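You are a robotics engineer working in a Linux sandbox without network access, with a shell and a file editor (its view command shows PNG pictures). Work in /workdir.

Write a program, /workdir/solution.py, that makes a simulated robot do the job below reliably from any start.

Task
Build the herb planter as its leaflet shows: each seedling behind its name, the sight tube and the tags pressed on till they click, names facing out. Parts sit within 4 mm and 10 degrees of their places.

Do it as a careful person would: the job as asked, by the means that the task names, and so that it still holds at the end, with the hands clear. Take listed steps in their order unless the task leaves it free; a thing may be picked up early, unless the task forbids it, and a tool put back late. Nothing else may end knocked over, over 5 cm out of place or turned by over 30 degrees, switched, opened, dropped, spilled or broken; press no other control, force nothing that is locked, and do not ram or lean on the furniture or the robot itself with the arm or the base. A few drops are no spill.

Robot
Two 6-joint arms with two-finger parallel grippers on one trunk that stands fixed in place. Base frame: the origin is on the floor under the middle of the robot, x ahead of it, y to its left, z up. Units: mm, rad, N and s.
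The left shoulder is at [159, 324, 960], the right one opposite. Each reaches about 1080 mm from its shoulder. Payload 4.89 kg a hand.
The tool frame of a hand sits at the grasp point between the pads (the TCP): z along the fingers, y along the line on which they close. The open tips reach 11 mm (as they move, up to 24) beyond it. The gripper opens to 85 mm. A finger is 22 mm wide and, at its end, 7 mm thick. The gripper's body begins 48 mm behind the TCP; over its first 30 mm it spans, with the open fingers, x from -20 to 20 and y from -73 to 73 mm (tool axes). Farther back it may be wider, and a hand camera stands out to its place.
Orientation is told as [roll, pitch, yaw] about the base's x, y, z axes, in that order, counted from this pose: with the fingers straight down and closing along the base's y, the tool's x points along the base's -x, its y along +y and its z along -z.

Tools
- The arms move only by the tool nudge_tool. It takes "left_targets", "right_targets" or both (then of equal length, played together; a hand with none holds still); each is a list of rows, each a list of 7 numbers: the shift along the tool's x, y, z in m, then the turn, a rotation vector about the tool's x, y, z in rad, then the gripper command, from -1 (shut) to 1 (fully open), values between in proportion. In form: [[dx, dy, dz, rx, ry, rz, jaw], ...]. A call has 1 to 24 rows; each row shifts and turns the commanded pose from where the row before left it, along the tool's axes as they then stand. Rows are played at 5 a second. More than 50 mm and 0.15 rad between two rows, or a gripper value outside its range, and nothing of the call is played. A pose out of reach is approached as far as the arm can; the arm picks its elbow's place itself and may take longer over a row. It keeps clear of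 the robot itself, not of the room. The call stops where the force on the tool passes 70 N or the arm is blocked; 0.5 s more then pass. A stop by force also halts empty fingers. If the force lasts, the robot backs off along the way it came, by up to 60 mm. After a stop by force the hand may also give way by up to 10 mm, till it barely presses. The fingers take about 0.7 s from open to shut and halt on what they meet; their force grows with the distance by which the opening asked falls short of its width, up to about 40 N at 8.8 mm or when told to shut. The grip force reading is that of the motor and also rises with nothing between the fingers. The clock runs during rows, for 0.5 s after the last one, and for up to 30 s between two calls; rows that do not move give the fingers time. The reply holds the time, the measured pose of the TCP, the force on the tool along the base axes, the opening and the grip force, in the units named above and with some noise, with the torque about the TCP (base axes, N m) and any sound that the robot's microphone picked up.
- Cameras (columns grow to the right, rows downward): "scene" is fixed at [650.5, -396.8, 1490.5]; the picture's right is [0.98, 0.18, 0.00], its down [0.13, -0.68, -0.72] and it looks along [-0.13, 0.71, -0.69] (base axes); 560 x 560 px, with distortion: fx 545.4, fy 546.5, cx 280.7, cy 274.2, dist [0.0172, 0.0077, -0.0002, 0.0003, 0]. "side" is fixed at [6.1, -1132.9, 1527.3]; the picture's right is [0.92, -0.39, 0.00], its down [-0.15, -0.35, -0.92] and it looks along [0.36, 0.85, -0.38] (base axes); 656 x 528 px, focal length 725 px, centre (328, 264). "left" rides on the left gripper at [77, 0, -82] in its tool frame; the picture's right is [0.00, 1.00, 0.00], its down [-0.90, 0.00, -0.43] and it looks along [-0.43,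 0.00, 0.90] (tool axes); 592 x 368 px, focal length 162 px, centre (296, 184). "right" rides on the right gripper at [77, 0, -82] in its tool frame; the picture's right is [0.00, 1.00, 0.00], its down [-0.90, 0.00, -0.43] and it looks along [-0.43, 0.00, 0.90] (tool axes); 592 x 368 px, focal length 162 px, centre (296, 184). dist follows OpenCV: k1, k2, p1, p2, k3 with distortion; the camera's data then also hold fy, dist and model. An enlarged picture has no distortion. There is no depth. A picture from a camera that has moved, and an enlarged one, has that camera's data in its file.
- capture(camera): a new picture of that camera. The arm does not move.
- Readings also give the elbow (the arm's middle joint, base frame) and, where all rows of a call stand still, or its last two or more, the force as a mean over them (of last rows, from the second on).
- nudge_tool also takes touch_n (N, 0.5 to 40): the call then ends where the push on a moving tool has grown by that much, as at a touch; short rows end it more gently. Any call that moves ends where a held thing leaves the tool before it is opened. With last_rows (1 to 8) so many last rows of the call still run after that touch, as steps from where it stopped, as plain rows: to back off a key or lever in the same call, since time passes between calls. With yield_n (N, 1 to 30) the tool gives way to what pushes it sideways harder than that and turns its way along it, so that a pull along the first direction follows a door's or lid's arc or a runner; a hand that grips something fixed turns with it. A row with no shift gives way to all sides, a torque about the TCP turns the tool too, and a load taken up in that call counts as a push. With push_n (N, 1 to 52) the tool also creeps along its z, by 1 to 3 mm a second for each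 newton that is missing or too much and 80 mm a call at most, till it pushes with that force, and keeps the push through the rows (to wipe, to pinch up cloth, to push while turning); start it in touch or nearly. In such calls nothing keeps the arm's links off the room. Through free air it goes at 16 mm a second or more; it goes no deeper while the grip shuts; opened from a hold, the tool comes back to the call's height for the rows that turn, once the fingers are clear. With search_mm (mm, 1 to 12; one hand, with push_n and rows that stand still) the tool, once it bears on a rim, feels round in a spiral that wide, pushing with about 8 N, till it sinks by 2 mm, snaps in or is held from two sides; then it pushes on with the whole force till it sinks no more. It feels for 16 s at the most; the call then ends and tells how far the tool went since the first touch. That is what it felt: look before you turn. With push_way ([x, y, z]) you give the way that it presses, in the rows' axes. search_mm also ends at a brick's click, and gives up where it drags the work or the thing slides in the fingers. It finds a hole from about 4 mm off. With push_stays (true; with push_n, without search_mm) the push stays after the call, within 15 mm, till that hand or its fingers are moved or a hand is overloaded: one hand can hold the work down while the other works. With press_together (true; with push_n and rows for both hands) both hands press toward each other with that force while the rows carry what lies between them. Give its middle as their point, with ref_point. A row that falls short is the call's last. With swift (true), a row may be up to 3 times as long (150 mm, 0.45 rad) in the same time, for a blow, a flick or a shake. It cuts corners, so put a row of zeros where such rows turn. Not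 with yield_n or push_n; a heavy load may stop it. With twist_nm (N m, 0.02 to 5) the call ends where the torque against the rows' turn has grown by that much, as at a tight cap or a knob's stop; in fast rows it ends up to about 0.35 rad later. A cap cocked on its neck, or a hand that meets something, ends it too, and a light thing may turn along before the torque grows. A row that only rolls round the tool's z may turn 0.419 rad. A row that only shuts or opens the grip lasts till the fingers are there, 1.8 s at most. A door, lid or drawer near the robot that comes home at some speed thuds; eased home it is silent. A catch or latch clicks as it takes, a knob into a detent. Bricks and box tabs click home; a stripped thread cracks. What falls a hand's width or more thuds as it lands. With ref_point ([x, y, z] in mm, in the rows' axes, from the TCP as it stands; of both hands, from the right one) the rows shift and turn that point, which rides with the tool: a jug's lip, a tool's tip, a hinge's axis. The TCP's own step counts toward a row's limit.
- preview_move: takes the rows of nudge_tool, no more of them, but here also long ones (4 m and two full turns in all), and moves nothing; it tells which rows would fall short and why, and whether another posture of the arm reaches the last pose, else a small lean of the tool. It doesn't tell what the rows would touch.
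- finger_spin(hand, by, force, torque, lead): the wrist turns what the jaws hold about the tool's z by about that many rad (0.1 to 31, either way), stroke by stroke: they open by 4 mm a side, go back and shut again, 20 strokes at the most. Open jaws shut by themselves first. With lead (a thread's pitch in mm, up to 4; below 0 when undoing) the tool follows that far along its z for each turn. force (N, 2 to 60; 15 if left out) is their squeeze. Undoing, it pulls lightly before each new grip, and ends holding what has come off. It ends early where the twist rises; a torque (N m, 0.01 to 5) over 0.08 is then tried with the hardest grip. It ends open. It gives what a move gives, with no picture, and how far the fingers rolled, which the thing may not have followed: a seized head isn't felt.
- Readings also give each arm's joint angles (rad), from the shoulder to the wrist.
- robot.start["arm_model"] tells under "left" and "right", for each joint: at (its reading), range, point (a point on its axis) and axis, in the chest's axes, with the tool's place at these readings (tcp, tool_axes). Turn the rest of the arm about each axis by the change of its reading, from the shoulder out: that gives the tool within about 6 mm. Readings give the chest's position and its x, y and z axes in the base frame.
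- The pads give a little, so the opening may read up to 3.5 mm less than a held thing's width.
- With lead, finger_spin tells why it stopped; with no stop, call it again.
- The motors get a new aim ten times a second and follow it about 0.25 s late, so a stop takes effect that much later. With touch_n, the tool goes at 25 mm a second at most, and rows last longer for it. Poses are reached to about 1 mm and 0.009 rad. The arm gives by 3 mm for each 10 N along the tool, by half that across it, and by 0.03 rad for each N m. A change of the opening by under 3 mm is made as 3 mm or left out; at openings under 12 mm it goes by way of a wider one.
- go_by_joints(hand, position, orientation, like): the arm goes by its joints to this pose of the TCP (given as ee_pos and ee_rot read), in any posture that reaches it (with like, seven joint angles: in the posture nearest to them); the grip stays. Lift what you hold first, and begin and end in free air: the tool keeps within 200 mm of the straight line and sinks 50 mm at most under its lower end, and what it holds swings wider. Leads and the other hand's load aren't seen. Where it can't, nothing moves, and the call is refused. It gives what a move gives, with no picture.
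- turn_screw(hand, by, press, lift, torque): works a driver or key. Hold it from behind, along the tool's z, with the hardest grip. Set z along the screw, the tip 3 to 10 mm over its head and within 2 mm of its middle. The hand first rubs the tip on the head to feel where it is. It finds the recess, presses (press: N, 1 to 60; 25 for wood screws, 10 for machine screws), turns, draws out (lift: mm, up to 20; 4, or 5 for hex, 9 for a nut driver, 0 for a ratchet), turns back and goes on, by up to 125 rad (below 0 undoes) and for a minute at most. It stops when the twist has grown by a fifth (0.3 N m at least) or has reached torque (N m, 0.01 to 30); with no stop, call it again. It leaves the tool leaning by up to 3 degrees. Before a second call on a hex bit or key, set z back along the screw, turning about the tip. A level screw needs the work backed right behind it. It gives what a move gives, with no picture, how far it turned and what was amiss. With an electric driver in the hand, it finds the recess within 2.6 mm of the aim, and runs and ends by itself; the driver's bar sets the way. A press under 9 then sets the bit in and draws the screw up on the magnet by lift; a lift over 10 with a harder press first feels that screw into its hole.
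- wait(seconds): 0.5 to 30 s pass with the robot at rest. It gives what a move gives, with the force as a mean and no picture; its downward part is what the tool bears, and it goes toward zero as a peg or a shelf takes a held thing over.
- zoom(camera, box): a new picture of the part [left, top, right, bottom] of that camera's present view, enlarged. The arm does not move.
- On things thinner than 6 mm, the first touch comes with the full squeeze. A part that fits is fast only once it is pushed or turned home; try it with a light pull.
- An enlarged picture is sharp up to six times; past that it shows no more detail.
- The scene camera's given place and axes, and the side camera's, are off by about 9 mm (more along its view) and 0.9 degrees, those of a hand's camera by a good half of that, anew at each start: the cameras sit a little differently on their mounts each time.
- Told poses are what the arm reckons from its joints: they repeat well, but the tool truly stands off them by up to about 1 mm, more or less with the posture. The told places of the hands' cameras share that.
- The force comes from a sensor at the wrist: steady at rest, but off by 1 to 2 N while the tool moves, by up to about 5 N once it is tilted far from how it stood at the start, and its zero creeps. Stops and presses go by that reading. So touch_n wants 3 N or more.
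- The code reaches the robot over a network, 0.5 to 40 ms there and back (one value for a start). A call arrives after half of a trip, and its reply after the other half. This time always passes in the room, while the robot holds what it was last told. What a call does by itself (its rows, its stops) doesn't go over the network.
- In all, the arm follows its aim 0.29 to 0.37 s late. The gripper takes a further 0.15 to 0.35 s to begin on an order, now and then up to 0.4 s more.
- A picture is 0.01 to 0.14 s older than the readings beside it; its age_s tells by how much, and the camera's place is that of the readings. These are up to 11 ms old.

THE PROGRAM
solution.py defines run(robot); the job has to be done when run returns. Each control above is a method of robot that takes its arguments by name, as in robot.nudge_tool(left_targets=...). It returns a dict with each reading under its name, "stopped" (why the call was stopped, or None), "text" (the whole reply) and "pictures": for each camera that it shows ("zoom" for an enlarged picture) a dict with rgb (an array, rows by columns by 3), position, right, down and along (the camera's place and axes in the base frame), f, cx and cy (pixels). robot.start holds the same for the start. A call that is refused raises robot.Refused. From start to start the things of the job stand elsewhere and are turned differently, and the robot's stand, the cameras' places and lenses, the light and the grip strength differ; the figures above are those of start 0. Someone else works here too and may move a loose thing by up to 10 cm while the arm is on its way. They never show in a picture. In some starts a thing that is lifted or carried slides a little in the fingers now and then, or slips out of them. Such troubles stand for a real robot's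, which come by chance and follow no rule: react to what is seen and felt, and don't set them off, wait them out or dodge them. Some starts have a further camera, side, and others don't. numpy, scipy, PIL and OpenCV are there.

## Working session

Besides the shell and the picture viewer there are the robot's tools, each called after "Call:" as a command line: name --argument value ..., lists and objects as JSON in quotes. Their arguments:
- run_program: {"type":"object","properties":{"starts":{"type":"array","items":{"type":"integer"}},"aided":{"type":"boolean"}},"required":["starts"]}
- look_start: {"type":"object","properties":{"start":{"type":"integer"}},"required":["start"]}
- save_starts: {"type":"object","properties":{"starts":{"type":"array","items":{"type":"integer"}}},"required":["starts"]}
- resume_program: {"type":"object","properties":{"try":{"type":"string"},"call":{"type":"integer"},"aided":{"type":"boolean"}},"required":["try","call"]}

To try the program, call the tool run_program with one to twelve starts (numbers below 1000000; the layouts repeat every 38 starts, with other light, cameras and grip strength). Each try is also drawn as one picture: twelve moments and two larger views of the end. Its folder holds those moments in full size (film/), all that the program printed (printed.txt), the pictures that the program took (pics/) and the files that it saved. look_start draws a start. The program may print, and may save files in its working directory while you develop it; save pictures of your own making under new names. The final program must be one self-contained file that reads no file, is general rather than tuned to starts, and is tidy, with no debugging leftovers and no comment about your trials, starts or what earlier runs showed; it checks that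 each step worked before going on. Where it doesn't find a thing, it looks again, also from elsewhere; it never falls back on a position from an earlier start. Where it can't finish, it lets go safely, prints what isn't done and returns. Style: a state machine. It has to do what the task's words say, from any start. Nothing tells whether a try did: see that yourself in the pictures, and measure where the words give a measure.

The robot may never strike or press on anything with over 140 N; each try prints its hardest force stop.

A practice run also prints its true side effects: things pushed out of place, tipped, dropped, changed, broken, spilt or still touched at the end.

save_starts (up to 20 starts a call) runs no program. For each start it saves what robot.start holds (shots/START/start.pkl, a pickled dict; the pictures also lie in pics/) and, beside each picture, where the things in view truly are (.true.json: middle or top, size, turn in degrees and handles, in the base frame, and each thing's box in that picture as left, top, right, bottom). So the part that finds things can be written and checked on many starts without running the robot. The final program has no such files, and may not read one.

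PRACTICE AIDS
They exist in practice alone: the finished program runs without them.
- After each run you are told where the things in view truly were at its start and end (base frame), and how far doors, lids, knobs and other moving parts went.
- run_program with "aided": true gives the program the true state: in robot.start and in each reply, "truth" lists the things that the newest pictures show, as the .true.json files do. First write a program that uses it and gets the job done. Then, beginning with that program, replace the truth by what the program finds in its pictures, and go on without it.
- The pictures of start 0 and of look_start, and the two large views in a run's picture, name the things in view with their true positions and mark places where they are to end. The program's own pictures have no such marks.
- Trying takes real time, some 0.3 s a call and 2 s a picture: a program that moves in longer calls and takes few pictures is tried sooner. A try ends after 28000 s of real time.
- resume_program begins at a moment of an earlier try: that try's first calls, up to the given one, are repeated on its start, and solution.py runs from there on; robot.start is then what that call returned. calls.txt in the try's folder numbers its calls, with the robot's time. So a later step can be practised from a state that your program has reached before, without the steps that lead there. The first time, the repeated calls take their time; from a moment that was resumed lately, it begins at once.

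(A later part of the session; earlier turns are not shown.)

```bash
cd /workdir && ls && wc -l src/*.py && cat build.py
```

```text
base.py
build.py
dev.py
dims.pkl
dims.py
drops.py
ed.py
leaf.py
lg.sh
mont.py
pics
plotc.py
probe.py
probe2.py
probe3.py
rect.py
replay.py
resume.txt
rooms.pkl
runs
sd.sh
shots
show.py
sm.sh
snap.py
solution.py
src
src_013
src_014
src_019b
src_021
start0
stats.pkl
stats.py
stop.py
t1.py
t_a.py
t_all.py
t_b.py
t_b12.py
t_b13.py
t_c.py
t_cand.py
t_cand2.py
t_clut.py
t_col.py
t_corner.py
t_corner2.py
t_d.py
t_deck.py
t_fall.py
t_float.py
t_hand.py
t_ik.py
t_leaf.py
t_lf.py
t_over.py
t_plan.py
t_rel.py
t_slip.py
t_survey.py
t_sv.py
t_why.py
t_world.py
truth.py
v
   100 src/a_geom.py
   161 src/b_kit.py
   410 src/c_vision.py
   298 src/d_survey.py
   143 src/e_arm.py
   417 src/f_plan.py
   550 src/g_job.py
  2079 total
import sys,glob
files=sorted(glob.glob('src/[a-%s]_*.py'%sys.argv[1]))+sys.argv[2:]
open('solution.py','w').write('\n\n'.join(open(f).read().strip('\n')+'\n' for f in files))
compile(open('solution.py').read(),'solution.py','exec')
```

```bash
cd /workdir && cat src/g_job.py
```

```text
# ------------------------------------------------------------------- the job

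TABLE_HEIGHT = 740.0
PARKED = shift(350, -450, 1150) @ TOOL_DOWN
OVERVIEWS = [shift(480, 300, 1150), shift(560, 220, 1200), shift(420, 160, 1220)]
WIDE_BOX = [127, 0, 465, 210]       # the part of the hand's picture that lies clear of the fingers
SWEEP = [   # from the table's front and left edges: x, y and height; then the hand's yaw and tilt
    (185, 200, 250, 0, 0), (185, 410, 250, 0, 0), (185, 620, 250, 0, 0), (330, 640, 230, 0, -0.45),
    (385, 620, 250, 0, 0), (385, 410, 250, 0, 0), (385, 200, 250, 0, 0), (300, 170, 200, 0.35, -0.6)]
WICK_TRIES = np.array([(0, 0), (1.1, 0), (-1.1, 0), (0, 1.1), (0, -1.1)])     # along the pads and across them
MOST_SETBACKS, MOST_MOVES = 7, 24   # for one step


class Setback(Exception):
    """A step didn't go as it should."""


class Job:
    """The state machine. Each state is a method that returns the next one."""

    def __init__(self, robot):
        self.robot, self.arm, self.camera = robot, Arm(robot), Camera()
        self.room = self.planner = self.trough = None
        self.parts = []         # every part whose place is known
        self.seated = {}        # the part in the planter for each step done
        self.move = None        # the move under way
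        self.held = None        # the pose of its part in the tool's frame
        self.view = None        # a picture that the next state needs
        self.doubtful = []      # parts that were only half made out
        self.mistakes = []      # and those that turned out not to be there
        self.setbacks = self.moves = 0

    def run(self):
        state = self.park
        while state:
            try:
                state = state()
            except Exception as reason:     # a setback, a refused call or anything else: the way on is the same
                self.report(f"setback in {state.__name__}: {reason}")
                self.setbacks += 1
                state = None if state == self.finish else self.recover

    def report(self, text):
        print(f"{self.arm.reading['time']:.0f} s: {text}")

    # --- what is known

    @property
    def todo(self):
        return [step for step in STEPS if step not in self.seated]

    @property
    def step(self):
        return self.todo[0]

    @property
    def planter(self):
        return [self.trough, *self.seated.values()]

    @property
    def loose(self):
        return [part for part in self.parts if part not in self.planter]

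    @property
    def strays(self):
        """The loose parts that lie in or on the planter."""
        return [part for part in self.loose if self.trough.distance(np.array([[*part.middle[:2], self.room.level + 4]])) < 0]

    @property
    def wanted(self):
        """The loose parts that would do for the next step."""
        return [part for part in self.strays or self.loose if part.kind == self.step.kind]

    @property
    def missing(self):
        return {kind: count - sum(part.kind == kind for part in self.parts) for kind, count in KIT.items()}

    def others(self, part):
        return [other for other in self.parts if other is not part]

    def lose(self, part, reason):
        self.parts.remove(part)
        raise Setback(f"the {part.kind} {reason}")

    def planter_moved(self, change):
        for part in self.planter:
            part.pose = change @ part.pose

    def sight_planter(self, views, guide):
        """Measures one of the planter's parts again and moves the rest along; tells whether it was seen.

        Its double edges can fit in more than one place, so it is taken to have moved only if that fits much better."""
        still, moved, others = Part(guide.kind, guide.pose), Part(guide.kind, guide.pose), self.others(guide)
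        refine(views, still, others, (1.3, 1.0, 0.8))
        still.score = evidence(views, still, others)
        track(views, moved, others, 8, 4)
        found = still if still.score > moved.score - 0.12 else moved
        if found.score > 0.4:
            self.planter_moved(found.pose @ inverse(guide.pose))
        return found.score > 0.4

    # --- looking and moving

    def picture(self, box=None):
        self.arm.rest()
        if box is None:
            return View(self.robot.capture(camera="left")["pictures"]["left"], self.camera, self.arm.width)
        return View(self.robot.zoom(camera="left", box=box)["pictures"]["zoom"], self.camera, self.arm.width)

    def close_up(self, points, margin):
        """An enlarged picture of some points and so many mm round them."""
        local = apply(inverse(self.arm.tool() @ CAMERA_IN_TOOL @ self.camera.mount), np.atleast_2d(points))
        scale = CAMERA_FOCUS / np.maximum(local[:, 2:], 20)
        pixels = local[:, :2] * scale + CAMERA_SIZE / 2
        low, high = (np.clip(edge, 0, CAMERA_SIZE) for edge in
                     ((pixels - margin * scale).min(0), (pixels + margin * scale).max(0)))
        half = CAMERA_SIZE / 2 * np.clip(((high - low) / CAMERA_SIZE).max(), 0.18, 0.95)
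        middle = np.clip((low + high) / 2, half, CAMERA_SIZE - half)
        return self.picture([int(round(value)) for value in (*(middle - half), *(middle + half))])

    def looks_at(self, target, margin, headings, part=None, **options):
        """Enlarged pictures of a point and so many mm round it, one for each row of headings that has a good one."""
        for yaws in headings:
            self.planner.roll = self.arm.joints[5]
            pose = self.planner.viewpoint(target, yaws, part, **options)
            if pose is not None:
                self.travel(pose, FULL_OPENING)
                yield self.close_up(target, margin)

    def looks_round(self, target, margin, part=None, **options):
        """Pictures of a point from four sides, across the trough and along it."""
        sides = heading(self.trough.pose[:3, 0]) + np.array([1, 0, -1, 2])[:, None] * np.pi / 2
        return self.looks_at(target, margin, sides + (0, 0.45, -0.45), part, **options)

    def view_from(self, x, y, height, yaw=0.0, tilt=0.0):
        """A picture from a place over the table, or from as near it as the arm can safely get."""
        spots = np.linspace((x, y), (self.room.front + 200, self.room.left - 380), 20)
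        poses = np.array([shift(*spot, self.room.level + height) @ spin(z=yaw) @ TOOL_DOWN @ spin(y=tilt) for spot in spots])
        self.travel(poses[np.argmax(self.planner.clearance(poses, FULL_OPENING) > 12)], FULL_OPENING)
        return self.picture(WIDE_BOX)

    def sweep(self, turn=0.0):
        """Pictures that cover the kit's part of the table."""
        return [self.view_from(self.room.front + x, self.room.left - y, height, yaw if tilt else turn, tilt)
                for x, y, height, yaw, tilt in SWEEP]

    def travel(self, goal, opening=None):
        """Goes to a tool pose along a clear way, the last of it down gently; empty fingers may change their opening."""
        arm, part = self.arm, None if self.held is None else self.move.part
        if opening is not None:
            if self.planner.clearance(arm.tool()[None], opening)[0] < 3:
                self.rise_clear()
            arm.opening = opening
        for _ in range(6):
            poses = self.planner.route(arm.tool(), goal, arm.width if part else arm.opening, part, self.held)
            if poses is None:
                raise Setback("no clear way")
            while len(poses) > 1 and np.allclose(poses[-2][:2], goal[:2], atol=0.005):
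                poses.pop()
            stopped = arm.play(poses)
            if not stopped and abs(poses[-1][2, 3] - goal[2, 3]) > 1:
                stopped = arm.line(goal, 25, touch_n=10)
            if not stopped:
                return arm.settle(goal)
            if not (part and arm.slipped):
                break
            self.check_hold()
        raise Setback(stopped)

    def lower(self, goal, force, step=4.0):
        """Goes straight to a pose unless it touches something; tells whether it did."""
        return self.arm.line(goal, step, touch_n=force) is not None

    def rise(self, height, step=15.0):
        self.arm.line(shift(z=height) @ self.arm.tool(), step)

    def rise_clear(self):
        self.rise(max(0, self.room.level + 185 - self.arm.tool()[2, 3]))

    # --- states: getting to know the place

    def park(self):
        if self.arm.line(PARKED, 45, "right"):
            raise Setback("the right arm can't get out of the way")
        return self.find_table

    def find_table(self):
        for pose in OVERVIEWS:
            self.arm.line(pose @ TOOL_DOWN, 45)
            self.view = self.picture()
            self.room = find_table(self.view, TABLE_HEIGHT)
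            if self.room:
                self.planner = Planner(self.room, self.parts)
                return self.survey
        raise Setback("the table isn't in sight")

    def survey(self):
        views = self.sweep(0.25 * (self.setbacks % 3 - 1) if self.setbacks else 0.0)
        trough, deck = (find_board(views, self.room, kind) for kind in ("trough", "deck"))
        if not (trough and deck):
            raise Setback("the trough or the deck isn't in sight")
        x, y = (trough.middle + deck.middle)[:2] / 2
        y = min(y, self.room.left - 290)
        around = [self.view_from(x, y, 175, yaw) for yaw in (2.2, 0.75, -0.75, -2.2)]
        around.append(self.view_from(x - 20, y, 190, 0, -0.5))
        level, share = calibrate(around + views, self.camera, [trough, deck], self.room.level)
        room = find_table(self.view, level)
        if share < 0.45 or not room or not find_leaflet([self.view, *views], room):
            raise Setback("the pictures don't agree")
        room.leaflet_home = room.leaflet
        self.room = self.planner.room = room
        self.trough = trough
        self.parts[:] = filter(None, [trough, find_board(views, room, "deck")])
        return self.take_stock(views)

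    def search(self):
        """Looks the table over again for the parts that aren't where they were."""
        self.room.width = 760 if self.setbacks > 2 else 700
        views = self.sweep((0.6, 0.0, -0.6)[self.setbacks % 3])
        self.find_planter(views)
        self.parts[:] = self.planter + [part for part in self.loose if track(views, part, self.parts, 4, 4)]
        return self.take_stock(views)

    def take_stock(self, views):
        if self.missing["deck"]:
            self.parts += filter(None, [find_board(views, self.room, "deck", (0, 20, 40, 60))])
        found = find_parts(views, self.room, self.missing, self.parts, self.mistakes)
        self.doubtful = [part for part in found if part.score < SURE]
        self.parts += [part for part in found if part not in self.doubtful]
        return self.search_closely if any(self.missing.values()) else self.choose

    def search_closely(self):
        """Looks from all round at the doubtful parts, where the last one was lost, and at the planter."""
        for part in self.doubtful:
            if self.missing[part.kind] and self.look_for([part], part.middle) and part not in self.parts:
                self.mistakes.append(part)
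        if isinstance(self.move, Move):
            kind = self.move.part.kind
            seats = [Part(kind, self.trough.pose @ step.seat) for step in self.todo if family(step.kind) == family(kind)]
            for place in [self.move.part.middle] + [apply(self.trough.pose, (x, -15, 0)) for x in (-65, 65)]:
                self.look_for([seat for seat in seats if np.hypot(*(seat.middle - place)[:2]) < 70], place)
        if self.todo and not (self.wanted or self.strays):
            raise Setback(f"no {self.step.kind} in sight")
        return self.choose

    def look_for(self, guesses, place):
        """Looks near a place for the missing parts: as they are guessed to lie, then in any way; tells whether it could."""
        place = np.array([*place[:2], self.room.level + 40])
        kinds = [kind for kind, count in self.missing.items() if count and kind != "deck"]
        views = list(self.looks_round(place, 90, distances=(125, 160))) if kinds else []
        for kind in kinds if len(views) > 1 else ():
            part = first(guess for guess in guesses if guess.kind == kind and examine(views, guess, self.parts)) \
                or find_fallen(views, self.room, kind, place, self.parts, self.mistakes)
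            if part and self.room.holds(part.middle)[0]:
                self.parts.append(part)
                if kind in HERBS and part not in guesses:
                    name_seedlings(views, [part], [herb for herb in HERBS if herb == kind or self.missing[herb]])
        return len(views) > 1

    def find_planter(self, views):
        if not self.sight_planter(views, self.trough):
            turns = [turn_about(self.trough, self.trough.pose, 0, 0, 0, rad(a)) for a in range(-30, 31, 3)]
            self.planter_moved(search(views, self.trough.shape, turns, grid(120, 5), 5.0)[1] @ inverse(self.trough.pose))
            if not self.sight_planter(views, self.trough):
                raise Setback("the planter isn't in sight")

    # --- states: what to do next

    def choose(self):
        self.moves += 1
        self.planner.roll = self.arm.joints[5]
        if self.moves > MOST_MOVES:
            return self.finish
        if not self.todo:
            self.move = self.planner.shove(0)
            return self.slide_leaflet if self.move else self.finish
        if not (self.wanted or self.strays):
            return self.search
        if self.step.kind in TAGS and any(tag.upright and not tag.read for tag in self.wanted):
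            return self.read_tag
        parts = self.wanted or self.strays
        goal = (self.step, self.trough.pose @ self.step.seat) if self.wanted else (None, None)
        move = self.planner.next_move(parts, self.loose, *goal)
        if move is None:
            self.mistakes += parts
            self.parts[:] = [part for part in self.parts if part not in parts]
            raise Setback(f"no way to take the {parts[0].kind}")
        self.move = move
        return self.slide_leaflet if isinstance(move, Shove) else self.approach

    def read_tag(self):
        """Looks on which face a standing tag bears its name, and turns its frame to suit."""
        tag = self.wanted[0]
        yaws = heading(tag.pose[:3, 1]) + np.array([0, np.pi, 0.5, -0.5, np.pi + 0.5, np.pi - 0.5])
        view = first(self.looks_at(tag.middle, 45, [yaws], tag))
        if view is None:
            raise Setback(f"no place to read the {tag.kind} from")
        there = track([view], tag, self.parts)
        if not (there or hidden(view, tag, self.parts)):
            self.lose(tag, "isn't where it was")
        face, share = lettering(view, tag, self.parts)
        if not there or share is None:
            self.planner.shunned.append(view.tool)
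            return self.choose
        if (share > 0.12) != (face < 0):
            tag.pose = tag.pose @ spin(z=np.pi)
        tag.read = True
        return self.choose

    def slide_leaflet(self):
        """Pushes the leaflet's stand along by its edge, out of the hand's way or back again."""
        arm, shove, room = self.arm, self.move, self.room
        self.travel(shove.start @ shift(z=-HOVER), 0.0)
        if self.lower(shove.start, 5, 10):
            self.planner.shunned.append(shove.start)
        else:
            self.lower(shove.end, 15, 10)
            arm.line(shift(*-12 * np.sign(shove.way) * room.leaflet[:3, 1]) @ arm.tool(), 10)
            room.leaflet = room.leaflet @ shift(y=shove.way)
        arm.line(arm.tool() @ shift(z=-HOVER), 20)
        x, y = room.leaflet[:2, 3]
        if not find_leaflet([self.view_from(x - 110, y + side, 230, 0, -0.3) for side in (60, -60)], room):
            raise Setback("the leaflet isn't in sight")
        return self.choose

    # --- states: one move

    def approach(self):
        """Hovers over the part and makes sure that it lies as planned."""
        part = self.move.part
        self.travel(shift(z=HOVER) @ part.pose @ self.move.grasp, self.move.opening)
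        before = part.outline
        self.view = self.close_up(before, 22)
        if not (track([self.view], part, self.parts) or hidden(self.view, part, self.parts)):
            self.lose(part, "isn't where it was")
        return self.choose if np.abs(part.outline - before).max() > 4 else self.grasp

    def grasp(self):
        arm, move, part = self.arm, self.move, self.move.part
        self.planner.shunned.append(part.pose @ move.grasp)
        if self.lower(shift(z=3) @ part.pose @ move.grasp, 5, 8):
            raise Setback("the fingers met something on their way down")
        view = self.close_up(part.outline, 10)
        if track([view], Part(part.kind, part.pose), self.others(part), 3, 4):
            refine([self.view, view], part, self.parts, (1.3, 1.0, 0.8))
        elif not hidden(view, part, self.parts):
            raise Setback(f"the {part.kind} isn't between the fingers")
        move.origin = part.pose
        arm.settle(part.pose @ move.grasp)
        soft = GRIPS["wick"].width if move.rough else move.width
        arm.grip(soft - 3.2 if part.kind == "wick" else 0.0)      # felt must keep its hole open
        if not move.fits(arm.width):
            raise Setback(f"the fingers closed to {arm.width:.0f} mm")
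        held = inverse(arm.tool()) @ part.pose
        self.held = shift(y=apply(inverse(move.grasp) - held, part.shape.middle)[1]) @ held     # the pads centre it
        self.rise(HOVER)
        self.check_hold()
        self.planner.shunned.pop()
        return self.carry

    def feel_hold(self):
        self.move.part.pose = self.arm.tool() @ self.held
        if not self.move.fits(self.arm.width):
            raise Setback(f"the {self.move.part.kind} slipped")

    def check_hold(self):
        """Makes sure that the part is in the fingers, and looks how it sits there."""
        part = self.move.part
        view = self.close_up(apply(self.arm.tool() @ self.held, part.shape.solid), 12)
        self.feel_hold()
        held = self.held if self.move.rough else in_hand(view, part, self.held, self.parts)
        if held is not None:
            self.held, part.pose = held, self.arm.tool() @ held
        elif not hidden(view, part, self.parts):
            raise Setback(f"the {part.kind} isn't seen in the fingers")

    def tool_for(self, goal):
        """The tool's pose that puts the held part at a goal."""
        if self.move.part.shape.round and goal[2, 2] > 0.9:
            goal = goal @ spin(z=heading(self.move.grasp[:3, 1]) - heading(self.held[1, :3]))
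        return goal @ inverse(self.held)

    def carry(self):
        """Brings the part over its goal; the deck stays to one side, where it doesn't hide the trough."""
        move = self.move
        hover = shift(z=28 + self.step.lead * move.final) @ self.tool_for(move.goal)
        if move.final and move.part.kind == "deck":
            across = self.trough.pose[:3, 1]
            hover = shift(*-110 * np.sign(across[0]) * across) @ hover
        self.travel(hover)
        self.check_hold()
        return self.aim if move.final else self.set_down

    def let_go(self):
        """Opens the fingers as far as there is room, and lifts them off."""
        move, tool = self.move, self.arm.tool()[None]
        openings = [min(move.width + spare, FULL_OPENING) for spare in (24, 14, 9)]
        roomy = [opening for opening in openings if self.planner.room_to_land(tool, move.part, opening, opening)[0] > 1.5]
        self.arm.grip(roomy[0] if roomy else move.width + 6)
        self.held = None
        self.rise(HOVER)

    def put_down(self, pose):
        """Lowers the held part from just over a pose until it bears, and lets go."""
        goal = self.tool_for(pose)
        self.arm.line(shift(z=20) @ goal, 10)
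        self.lower(shift(z=-15) @ goal, 3, 3)
        self.let_go()
        self.move.part.pose = pose

    def set_down(self):
        part = self.move.part
        self.put_down(self.move.goal)
        if self.move.rough:
            self.parts.remove(part)
            return self.search
        view = self.close_up(part.outline, 25)
        if not (track([view], part, self.parts) or hidden(view, part, self.parts)):
            self.lose(part, "didn't stay where it was put")
        return self.choose

    def aim(self):
        """Measures the part that takes this one, from close above it."""
        move, step = self.move, self.step
        guide = self.seated.get(step.guide, self.trough)
        before = guide.pose
        view = self.close_up(*((guide.outline, 8) if step.kind == "deck" else (apply(self.trough.pose, step.entry), 60)))
        if not self.sight_planter([view], guide):
            self.planner.shunned.append(self.tool_for(move.goal))
            raise Setback("the planter isn't seen where it was")
        move.goal = guide.pose @ inverse(before) @ move.goal
        return self.insert

    @property
    def proud(self):
        """How far the held part's foot stands over its seat."""
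        return (self.arm.tool() @ self.held)[2, 3] - self.move.goal[2, 3]

    def press(self, force, **options):
        """Presses straight down; tells whether a click was heard."""
        tool = self.arm.tool()
        self.arm.play([tool] * 4, push_n=force, push_way=(-UP @ tool[:3, :3]).tolist(), **options)
        return self.arm.clicked

    def insert(self):
        """Lowers the part into its seat. If it sticks, a hard part is pressed and then feels for the way in;
        a wick, which would tip, is tried again a little to one side."""
        arm, move, step = self.arm, self.move, self.step
        goal = self.tool_for(move.goal)
        if step.kind == "wick":
            goal = shift(*WICK_TRIES[move.misses] @ np.array([np.cross(goal[:3, 1], UP), goal[:3, 1]])) @ goal
        if step.kind == "deck":
            arm.line(shift(z=step.lead + 28) @ goal, 20)
        arm.line(shift(z=step.lead + 4) @ goal, 10)
        arm.settle(shift(z=step.lead + 4) @ goal)
        self.feel_hold()
        self.lower(shift(z=-5) @ goal, 4, 2.5)
        clicked = arm.clicked
        self.feel_hold()
        if step.kind == "wick" and step.catch < self.proud < step.lead - 0.6:   # the peg's tip is in, but the felt binds
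            arm.grip(move.width)
            self.lower(goal, 4, 2.5)
        if self.proud > step.catch and step.kind != "wick":
            clicked = self.press(12 if step.clicks else 9)
        if self.proud > step.catch and step.kind != "wick":
            clicked = self.press(30 if step.clicks else 10, search_mm=3)
            if self.proud < step.catch:
                dragged = shift(*(arm.tool() - goal)[:2, 3])
                self.planter_moved(dragged)
                move.goal = dragged @ move.goal
        if step.clicks and not clicked and self.proud < step.catch:
            clicked = self.press(34)
        if self.proud < step.catch and (clicked or not step.clicks):
            return self.release
        self.rise(step.lead + 28 - self.proud, 8)
        move.misses += 1
        if move.misses < (len(WICK_TRIES) if step.kind == "wick" else 3):
            return self.carry
        self.planner.shunned.append(goal)
        raise Setback(f"the {step.kind} doesn't go home")

    def sits(self, view, step):
        """Whether a picture shows a step's part in its seat."""
        part, guide = self.seated[step], self.seated.get(step.guide, self.trough)
        if part.kind in HERBS:
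            return self.sight_planter([view], guide) and plug_shows(view, part, self.parts)

        def fits():
            found, others = Part(part.kind, part.pose), self.others(part)
            there = track([view], found, others, 3, 3, 3)
            if part.kind == "deck":     # one end may ride on the trough's rim
                refine([view], found, others, (2.5, 1.5, 1.2, 1.0, 0.8), 3, 0.03)
            return there and np.abs(found.outline - part.outline).max() < 3.5

        return fits() or self.sight_planter([view], guide) and fits()

    def release(self):
        """Lets go. Unless the part has clicked home, looks whether it sits: from there, and if need be from all round."""
        part, step = self.move.part, self.step
        self.let_go()
        part.pose = self.move.goal

        def views():
            yield self.close_up(apply(part.pose, np.vstack([piece.vertices for piece in part.shape.pieces])), 30)
            yield from self.looks_round(part.middle, part.shape.extent + 35, part)

        self.seated[step] = part
        if not (step.clicks or any(self.sits(view, step) for view in views())):
            del self.seated[step]
            self.lose(part, "isn't seen in its place")
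        self.report(f"the {part.kind} is in place")
        self.setbacks = self.moves = 0
        self.planner.shunned.clear()
        return self.choose

    # --- states: setbacks and the end

    def recover(self):
        if self.held is not None and self.arm.width > 3 and self.setbacks <= MOST_SETBACKS + 2:
            return self.put_back
        if self.setbacks > MOST_SETBACKS:
            return self.finish
        if self.trough is None:
            return self.survey if self.room else self.find_table
        if self.held is not None:
            self.parts.remove(self.move.part)
            self.held = None
        elif isinstance(self.move, Move) and self.arm.opening < self.move.width:
            self.arm.grip(self.move.opening)
        self.rise_clear()
        return self.search

    def put_back(self):
        self.travel(shift(z=45) @ self.tool_for(self.move.origin))
        self.put_down(self.move.origin)
        return self.recover

    def finish(self):
        """Puts down whatever is still in the fingers, takes the hand clear and tells how things stand."""
        self.report("not done: " + ", ".join(step.kind for step in self.todo) if self.todo else "the planter is built")
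        if self.held is not None:
            self.lower(shift(z=self.room.level - self.arm.tool()[2, 3]) @ self.arm.tool(), 3, 10)
            self.let_go()
        if self.room:
            self.rise_clear()
            self.travel(OVERVIEWS[0] @ TOOL_DOWN, FULL_OPENING)


def run(robot):
    Job(robot).run()
```

```bash
cd /workdir && cat src/a_geom.py src/b_kit.py src/e_arm.py
```

```text
import copy
import functools
import itertools

import cv2
import numpy as np
from scipy import ndimage
from scipy.spatial.transform import Rotation

# ------------------------------------------------------------------ geometry
# Lengths are in mm and angles in rad. A pose is a 4 x 4 matrix.

rad = np.radians
UP = np.array([0.0, 0.0, 1.0])


def shift(x=0.0, y=0.0, z=0.0):
    pose = np.eye(4)
    pose[:3, 3] = x, y, z
    return pose


def spin(x=0.0, y=0.0, z=0.0):
    """The pose that turns by the rotation vector (x, y, z)."""
    pose = np.eye(4)
    pose[:3, :3] = cv2.Rodrigues(np.array([x, y, z], float))[0]
    return pose


def inverse(pose):
    back = np.eye(4)
    back[:3, :3] = pose[:3, :3].T
    back[:3, 3] = -pose[:3, 3] @ pose[:3, :3]
    return back


def apply(pose, points):
    return np.asarray(points, float) @ pose[:3, :3].T + pose[:3, 3]


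def heading(vector):
    return float(np.arctan2(vector[1], vector[0]))


def wrap(angle):
    return (angle + np.pi) % (2 * np.pi) - np.pi


def rotation_vector(pose):
    return Rotation.from_matrix(pose[:3, :3]).as_rotvec()


def circle(radius, z, x=0.0, y=0.0, count=48):
    a = np.linspace(0, 2 * np.pi, count, endpoint=False)
    return np.stack([x + radius * np.cos(a), y + radius * np.sin(a), np.full(count, float(z))], 1)


class Round:
    """A convex solid of revolution, given by the (radius, z) corners of its profile."""

    def __init__(self, colour, *profile, x=0.0, y=0.0):
        self.colour, self.x, self.y = colour, x, y
        self.vertices = np.vstack([circle(r, z, x, y) for r, z in profile])
        self.radius = max(r for r, _ in profile)
        self.low, self.high = profile[0][1], profile[-1][1]

    def skin(self):
        levels = np.linspace(self.low, self.high, int((self.high - self.low) / 20) + 2)
        return np.vstack([circle(self.radius, z, self.x, self.y, 10) for z in levels])

    def distance(self, p):
        side = np.hypot(p[:, 0] - self.x, p[:, 1] - self.y) - self.radius
        end = np.maximum(self.low - p[:, 2], p[:, 2] - self.high)
        return np.minimum(np.maximum(side, end), 0) + np.hypot(np.maximum(side, 0), np.maximum(end, 0))


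class Block:
    """A box, given by its ranges along x, y and z."""

    def __init__(self, colour, *ranges):
        self.colour = colour
        self.vertices = np.array(list(itertools.product(*ranges)), float)
        self.middle, self.half = np.mean(ranges, 1), np.ptp(ranges, axis=1) / 2

    def skin(self):
        return self.middle + list(itertools.product(*(np.linspace(-h, h, int(h / 10) + 2) for h in self.half)))

    def distance(self, p):
        d = np.abs(p - self.middle) - self.half
        return np.minimum(d.max(1), 0) + np.linalg.norm(np.maximum(d, 0), axis=1)


class Flat:
    """A convex patch of print, given by its (x, y) corners."""

    def __init__(self, colour, *corners):
        self.colour, self.vertices = colour, np.c_[np.array(corners, float), np.zeros(len(corners))]

    def skin(self):
        return self.vertices
# ------------------------------------------------------------------- the kit
# A part's frame lies in the middle of its foot, with z up. On the trough and the
# deck x points to the float's end; the shelf and the names are on the -y side.

STATIONS = (-94.0, -28.0, 38.0)     # pegs and holes along the trough
GAUGE = 102.0                       # the float's ring and the deck's bushing
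SHELF_PEGS = -55.0
HERBS = ("basil", "coriander", "chive")
TAGS = ("purple tag", "green tag", "yellow tag")
FOLIAGE = Round(None, (8, 55), (22, 72), (22, 102))


class Shape:
    """What a kind of part looks like and how it can rest on the table."""

    def __init__(self, pieces, rims=(), holes=(), lying=(), round_=True, body=None, snags=(), contrast=0.5, seen=0.4):
        self.pieces = pieces        # convex solids; those with no colour only hide things
        self.body = body or pieces  # convex solids that block the robot and its sight
        self.snags = list(snags)    # further ones that only the fingers need to mind
        self.contrast = contrast    # the step in log colour at which one of its edges counts in full
        self.seen = seen            # it is there if this share of its edges shows
        self.rims = rims            # further convex outlines that show from above, by their corners
        self.holes = holes          # round solids that are cut out of the body
        self.lying = [rad(a) for a in lying]
        self.round = round_
        self.solid = np.vstack([p.vertices for p in pieces if p.colour])
        self.middle = np.array([0, 0, self.solid[:, 2].max() / 2])
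        corners = np.vstack([p.vertices for p in pieces])
        self.extent = np.linalg.norm(corners - self.middle, axis=1).max()
        self.colour = next(p.colour for p in pieces if p.colour)
        self.skin = np.vstack([p.skin() for p in self.body])

    def resting(self, x, y, level, yaw=0.0, tip=0.0):
        """The pose with the middle over (x, y), tipped about its x, lying on that level."""
        pose = shift(x, y) @ spin(z=yaw) @ spin(x=tip) @ shift(*-self.middle)
        return shift(z=level - apply(pose, self.solid)[:, 2].min()) @ pose

    def squeezed(self, way, width):
        """A copy that is pressed to a width along a direction."""
        other, loss = copy.deepcopy(self), max(0, 1 - width / np.ptp(self.solid @ way))
        for vertices in [piece.vertices for piece in other.pieces] + other.rims:
            vertices -= loss * np.outer((vertices - self.middle) @ way, way)
        return other


def make_shapes():
    opening = np.array([(-131.5, -31.5, 63.5), (131.5, -31.5, 63.5), (131.5, 31.5, 63.5), (-131.5, 31.5, 63.5)])
    shelf = Block("teal", (-122.1, 65.8), (-67.8, -34.7), (0, 8))
    walls = [Block(None, (-134.7, 134.7), side, (0, 63.5)) for side in ((-34.7, -31.5), (31.5, 34.7))] \
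        + [Block(None, end, (-34.7, 34.7), (0, 63.5)) for end in ((-134.7, -131.5), (131.5, 134.7))]
    pegs = [np.vstack([circle(4, foot, x, y), circle(4, top - 2, x, y), circle(2.7, top, x, y)])
            for x in STATIONS for y, foot, top in ((0, 7.8, 25), (SHELF_PEGS, 8, 20.8))]
    pegs += [peg[-48:] for peg in pegs] + [circle(13.6, 14, GAUGE), circle(17, 14, GAUGE)]
    snags = [Round(None, (4, 0), (4, top), x=x, y=y) for x in STATIONS for y, top in ((0, 25), (SHELF_PEGS, 20.8))] \
        + [Round(None, (17, 0), (17, 14), x=GAUGE), Block(None, (-134.7, 134.7), (-34.7, 34.7), (0, 7.5))]
    seedling = Shape([Round("dark", (15.5, 0), (17.8, 11), (17.8, 55)), FOLIAGE], rims=[circle(17.8, 55)], lying=[90])
    shapes = {
        "trough": Shape([Block("teal", (-134.7, 134.7), (-34.7, 34.7), (0, 63.5)), shelf],
                        rims=[opening, *pegs], round_=False, body=walls + [shelf], snags=snags),
        "deck": Shape([Block("wood", (-130.9, 130.9), (-30.9, 30.9), (0, 13.3)),
                       Round(None, (8.5, 13.3), (8.5, 22.3), x=GAUGE)],
                      rims=[circle(22.4, 13.3, x) for x in STATIONS] + [circle(8.5, 22.3, GAUGE), circle(5.3, 22.3, GAUGE)],
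                      holes=[Round(None, (22.4, -30), (22.4, 40), x=x) for x in STATIONS], round_=False, seen=0.6),
        "wick": Shape([Round("dark", (10.9, 0), (10.9, 24.9))], rims=[circle(4.4, 24.9), circle(10.9, 24.9)],
                      lying=[90], seen=0.72),
        "float": Shape([Round("red", (3.3, 20.3), (3.3, 84.5)), Round("white", (13, 0), (13, 20.3))],
                       lying=[90, 98.5], contrast=0.2),
        "tube": Shape([Round("dark", (13.4, 0), (13.4, 9.3)), Round("dark", (12.2, 40.4), (12.2, 45.8))],
                      rims=[circle(13.4, 9.3), circle(12.2, 45.8)], lying=[91.7], body=[Round(None, (13.4, 0), (13.4, 45.8))]),
        "pot": Shape([Round("clay", (20.8, 0), (22.5, 39.1)), Round("clay", (25.9, 39.1), (25.9, 49.7))],
                     rims=[circle(18.65, 49.7), circle(25.9, 49.7)], lying=[82.6]),
    }
    shapes.update({herb: seedling for herb in HERBS})
    for tag in TAGS:
        colour = tag.split()[0]
        shapes[tag] = Shape([Round(colour, (9.5, 0), (9.5, 14.2)), Block(colour, (-24.5, 24.5), (-2.3, 2.3), (14.5, 33.8))],
                            lying=[108], round_=False)
    return shapes


SHAPES = make_shapes()
KIT = {"wick": 3, "float": 1, "deck": 1, "tube": 1, "pot": 3, **{kind: 1 for kind in HERBS + TAGS}}


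def family(kind):
    return "seedling" if kind in HERBS else kind.split()[-1]


class Part:
    def __init__(self, kind, pose, score=1.0):
        self.kind, self.shape, self.pose, self.score = kind, SHAPES[kind], pose, score
        self.read = False       # whether it is known on which face a tag bears its name

    @property
    def middle(self):
        return apply(self.pose, self.shape.middle)

    @property
    def upright(self):
        return self.pose[2, 2] > 0.9

    @property
    def outline(self):
        return apply(self.pose, self.shape.solid)

    def distance(self, points):
        local = apply(inverse(self.pose), points)
        return np.min([piece.distance(local) for piece in self.shape.pieces], 0)

    def gap(self, points, snags=False):
        local = apply(inverse(self.pose), points)
        solid = np.min([piece.distance(local) for piece in self.shape.body + self.shape.snags * snags], 0)
        return np.max([solid, *(-hole.distance(local) for hole in self.shape.holes)], 0)


# ------------------------------------------------------------------ the hand

TOOL_DOWN = np.diag([-1.0, 1.0, -1.0, 1.0])
CAMERA_IN_TOOL = shift(77, 0, -82) @ spin(y=rad(-25.53)) @ spin(z=np.pi / 2)
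CAMERA_SIZE = np.array([592.0, 368.0])
CAMERA_FOCUS = 161.6
FULL_OPENING = 85.0


def tip_reach(opening):
    """How far the fingertips reach beyond the TCP; they swing on links."""
    return np.sqrt(57.5 ** 2 - (opening / 2 - 5.7) ** 2) - 33.2


def finger_links(opening):
    """The bars of one finger as (y, z) of both ends, half thickness and half width."""
    y, tip = opening / 2, tip_reach(opening)
    knuckle = np.interp(opening, (0, 36, 60, 85), (56.6, 62, 64, 63.7)), np.interp(opening, (0, 85), (-63, -89))
    return [((y + 3.5, tip - 3.5), (y + 3.5, tip - 36), 3.5, 11),
            ((y + 10, tip - 10), (y + 10, tip - 40), 3.5, 7),
            ((y + 8.5, tip - 45), (y + 27, tip - 51), 6, 14),
            ((y + 27, tip - 51), knuckle, 6, 14),
            ((y + 8.5, tip - 45), (13.3, -79), 6, 19.5)]


def hand_solids(opening):
    """Convex pieces of the fingers and the palm in the tool's frame."""
    solids = [Block(None, (-20, 20), (-30, 30), (-75, -48)).vertices]
    for *ends, thick, wide in finger_links(opening):
        bar = np.array([(x, y + dy, z + dz) for y, z in ends for x in (-wide, wide)
                        for dy in (-thick, thick) for dz in (-thick, thick)])
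        solids += [bar, bar * (1, -1, 1)]
    return solids


@functools.lru_cache(None)
def hand_balls(opening):
    """Rows of (x, y, z, radius) that fill the gripper and its camera, in the tool's frame."""
    balls = [(x, opening / 2 + y, tip_reach(opening), 0) for x in (-11, 11) for y in (0, 7)]
    for start, end, thick, wide in finger_links(opening):
        along = np.linspace(start, end, int(np.hypot(*np.subtract(end, start)) / (1.8 * thick)) + 2)
        across = np.linspace(thick - wide, wide - thick, int((wide - thick) / (1.1 * thick)) + 2)
        balls += [(x, y, z, thick) for y, z in along for x in across]
    balls += [(0, 12, -66, 20), (0, 15, -100, 32), (-43, 7, -95, 16), (-43, 7, -110, 16)]
    balls += [(x, -y, z, r) for x, y, z, r in balls]
    return np.array(balls + [(0, 0, -122, 40), (50, 0, -112, 13), (77, 0, -100, 21)], float)
# ------------------------------------------------------------------- the arm
# The left arm does all the work. Its joints are, from the shoulder out: swing,
# upper arm, elbow, wrist pitch, wrist side and roll.

ARM_BASE = np.array([60.0, 420.0, 960.0])
UPPER_ARM, FOREARM, WRIST, HAND = 425.0, 392.0, 100.0, 242.1
JOINT_RANGES = np.array([(-1.7, 1.7), (-1.66, 1.95), (0.15, 2.86), (-1.15, 4.76), (0.25, 2.9), (-3.05, 3.05)])


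def arm_frames(joints):
    """For rows of joint angles: the tool's poses, and the arm's points and directions."""
    swing, upper, elbow, pitch, side, roll = (column[:, None] for column in np.atleast_2d(joints).T)
    ahead = np.c_[np.cos(swing), -np.sin(swing), 0 * swing]
    left = np.c_[np.sin(swing), np.cos(swing), 0 * swing]
    knee = ARM_BASE - 7 * left + UPPER_ARM * (np.sin(upper) * ahead + np.cos(upper) * UP)
    wrist = knee + FOREARM * (np.sin(upper + elbow) * ahead + np.cos(upper + elbow) * UP)
    link = np.cos(upper + elbow - pitch) * ahead - np.sin(upper + elbow - pitch) * UP
    z = np.sin(side) * np.cross(left, link) - np.cos(side) * left
    x = np.sin(roll) * np.cross(z, link) - np.cos(roll) * link
    centre = wrist - 127 * left + WRIST * link
    tools = np.tile(np.eye(4), (len(z), 1, 1))
    tools[:, :3] = np.stack([x, np.cross(z, x), z, centre + HAND * z], 2)
    return tools, (knee, wrist, centre, left, link, z)


def joints_for(tools, spare=0.11):
    """The joint angles for an array of tool poses; nan where a joint would have less than spare left of its range."""
    tools = np.reshape(tools, (-1, 4, 4))
    x, z = tools[:, :3, 0], tools[:, :3, 2]
    centre = tools[:, :3, 3] - HAND * z - ARM_BASE
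    with np.errstate(invalid="ignore", divide="ignore"):
        swing = -np.arctan2(centre[:, 1], centre[:, 0]) - np.arcsin(134 / np.hypot(centre[:, 0], centre[:, 1]))
        ahead = np.c_[np.cos(swing), -np.sin(swing), 0 * swing]
        left = np.c_[np.sin(swing), np.cos(swing), 0 * swing]
        link = np.cross(z, left)
        link /= np.linalg.norm(link, axis=1, keepdims=True)
        wrist = centre - WRIST * link
        out, up = (wrist * ahead).sum(1), wrist[:, 2]
        elbow = np.arccos((out ** 2 + up ** 2 - UPPER_ARM ** 2 - FOREARM ** 2) / (2 * UPPER_ARM * FOREARM))
        upper = np.arctan2(out, up) - np.arctan2(FOREARM * np.sin(elbow), UPPER_ARM + FOREARM * np.cos(elbow))
        pitch = upper + elbow - np.arctan2(-link[:, 2], (link * ahead).sum(1))
        side = np.arccos(np.clip(-(z * left).sum(1), -1, 1))
        roll = np.arctan2((x * np.cross(z, link)).sum(1), -(x * link).sum(1))
        joints = np.c_[swing, upper, elbow, pitch, side, roll]
        joints[~((joints > JOINT_RANGES[:, 0] + spare) & (joints < JOINT_RANGES[:, 1] - spare)).all(1)] = np.nan
    return joints


def arm_balls(joints):
    """For rows of joint angles: the middles of balls that fill the arm, and their radii."""
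    knee, wrist, centre, left, link, z = arm_frames(joints)[1]
    balls = [(knee - way * left, 58) for way in (20, 80, 140)]
    balls += [(knee + share * (wrist - knee), 50) for share in np.linspace(0.15, 0.9, 8)]
    balls += [(wrist, 71)] + [(wrist - way * left, 45) for way in (45, 85, 127)]
    balls += [(centre - way * link, 43) for way in (-10, 50, 110)]
    balls += [(centre + way * z, 43) for way in (-20, 40, 80)]
    return np.stack([middle for middle, _ in balls], 1), np.array([radius for _, radius in balls])


class Arm:
    """Moves the left hand through tool poses and keeps the newest readings."""

    def __init__(self, robot):
        self.robot, self.reading = robot, robot.start
        self.opening = FULL_OPENING

    def tool(self, hand="left"):
        pose = shift(*self.reading[hand + "_ee_pos"])
        pose[:3, :3] = Rotation.from_euler("xyz", self.reading[hand + "_ee_rot"]).as_matrix()
        return pose @ TOOL_DOWN

    @property
    def joints(self):
        return np.delete(self.reading["left_joint angles"], 2)

    @property
    def width(self):
        return float(self.reading["left_opening"])

    @property
    def clicked(self):
        sounds = [line for line in self.reading["text"].splitlines() if line.startswith("heard")]
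        return any("snap" in line or "click" in line for line in sounds)

    @property
    def slipped(self):
        """Whether the last move ended as the hold gave out. A light hold on felt may only seem to."""
        return "left the tool" in (self.reading["stopped"] or "")

    def play(self, poses, hand="left", **options):
        """Runs through poses that lie a row apart; returns why that was stopped, or None."""
        jaw = 2 * self.opening / FULL_OPENING - 1 if hand == "left" else 1.0
        for first in range(0, len(poses), 24):
            chain = [self.tool(hand), *poses[first:first + 24]]
            steps = [inverse(a) @ b for a, b in zip(chain, chain[1:])]
            rows = [[*(step[:3, 3] / 1000).tolist(), *rotation_vector(step).tolist(), jaw] for step in steps]
            self.reading = self.robot.nudge_tool(**{hand + "_targets": rows}, **options)
            if self.reading["stopped"]:
                return self.reading["stopped"]
        return None

    def line(self, goal, step=30.0, hand="left", **options):
        """Goes straight to a pose, step mm a row; returns why that was stopped, or None."""
        for _ in range(5):
            stopped = self.play(line_between(self.tool(hand), goal, step), hand, **options)
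            if not self.slipped:
                break
        return stopped

    def settle(self, goal):
        """Takes out what is left of the way to a near pose."""
        for _ in range(3):
            rest = inverse(self.tool()) @ goal
            if np.linalg.norm(rest[:3, 3]) < 0.2 and np.linalg.norm(rotation_vector(rest)) < 0.002:
                break
            self.play(line_between(self.tool(), goal, 10.0) + [goal])

    def grip(self, opening):
        self.opening = float(np.clip(opening, 0, FULL_OPENING))
        for _ in range(4):
            if not self.play([self.tool()] * 3):
                break

    def rest(self, seconds=0.5):
        self.reading = self.robot.wait(seconds=seconds)


def line_between(start, goal, step):
    """Poses along the straight way from one pose to another, the last included."""
    way, turn = goal[:3, 3] - start[:3, 3], rotation_vector(inverse(start) @ goal)
    count = int(max(np.linalg.norm(way) / step, np.linalg.norm(turn) / (0.003 * step))) + 1
    return [shift(*way * share) @ start @ spin(*turn * share) for share in np.arange(1, count + 1) / count]


def swing_between(start, goal):
    """Joint angles along the straight way in joint space, a row apart, gentle at both ends."""
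    tools = arm_frames(np.linspace(start, goal, 12))[0]
    steps = np.linalg.inv(tools[:-1]) @ tools[1:]
    way = np.linalg.norm(steps[:, :3, 3], axis=1).max() * 11
    turn = Rotation.from_matrix(steps[:, :3, :3]).magnitude().max() * 11
    count = int(max(way / 42, turn / 0.13)) + 1
    shares = np.cumsum([0.5] + [1.0] * (count - 1) + [0.5]) / count
    return start + shares[:, None] * (goal - start)
```

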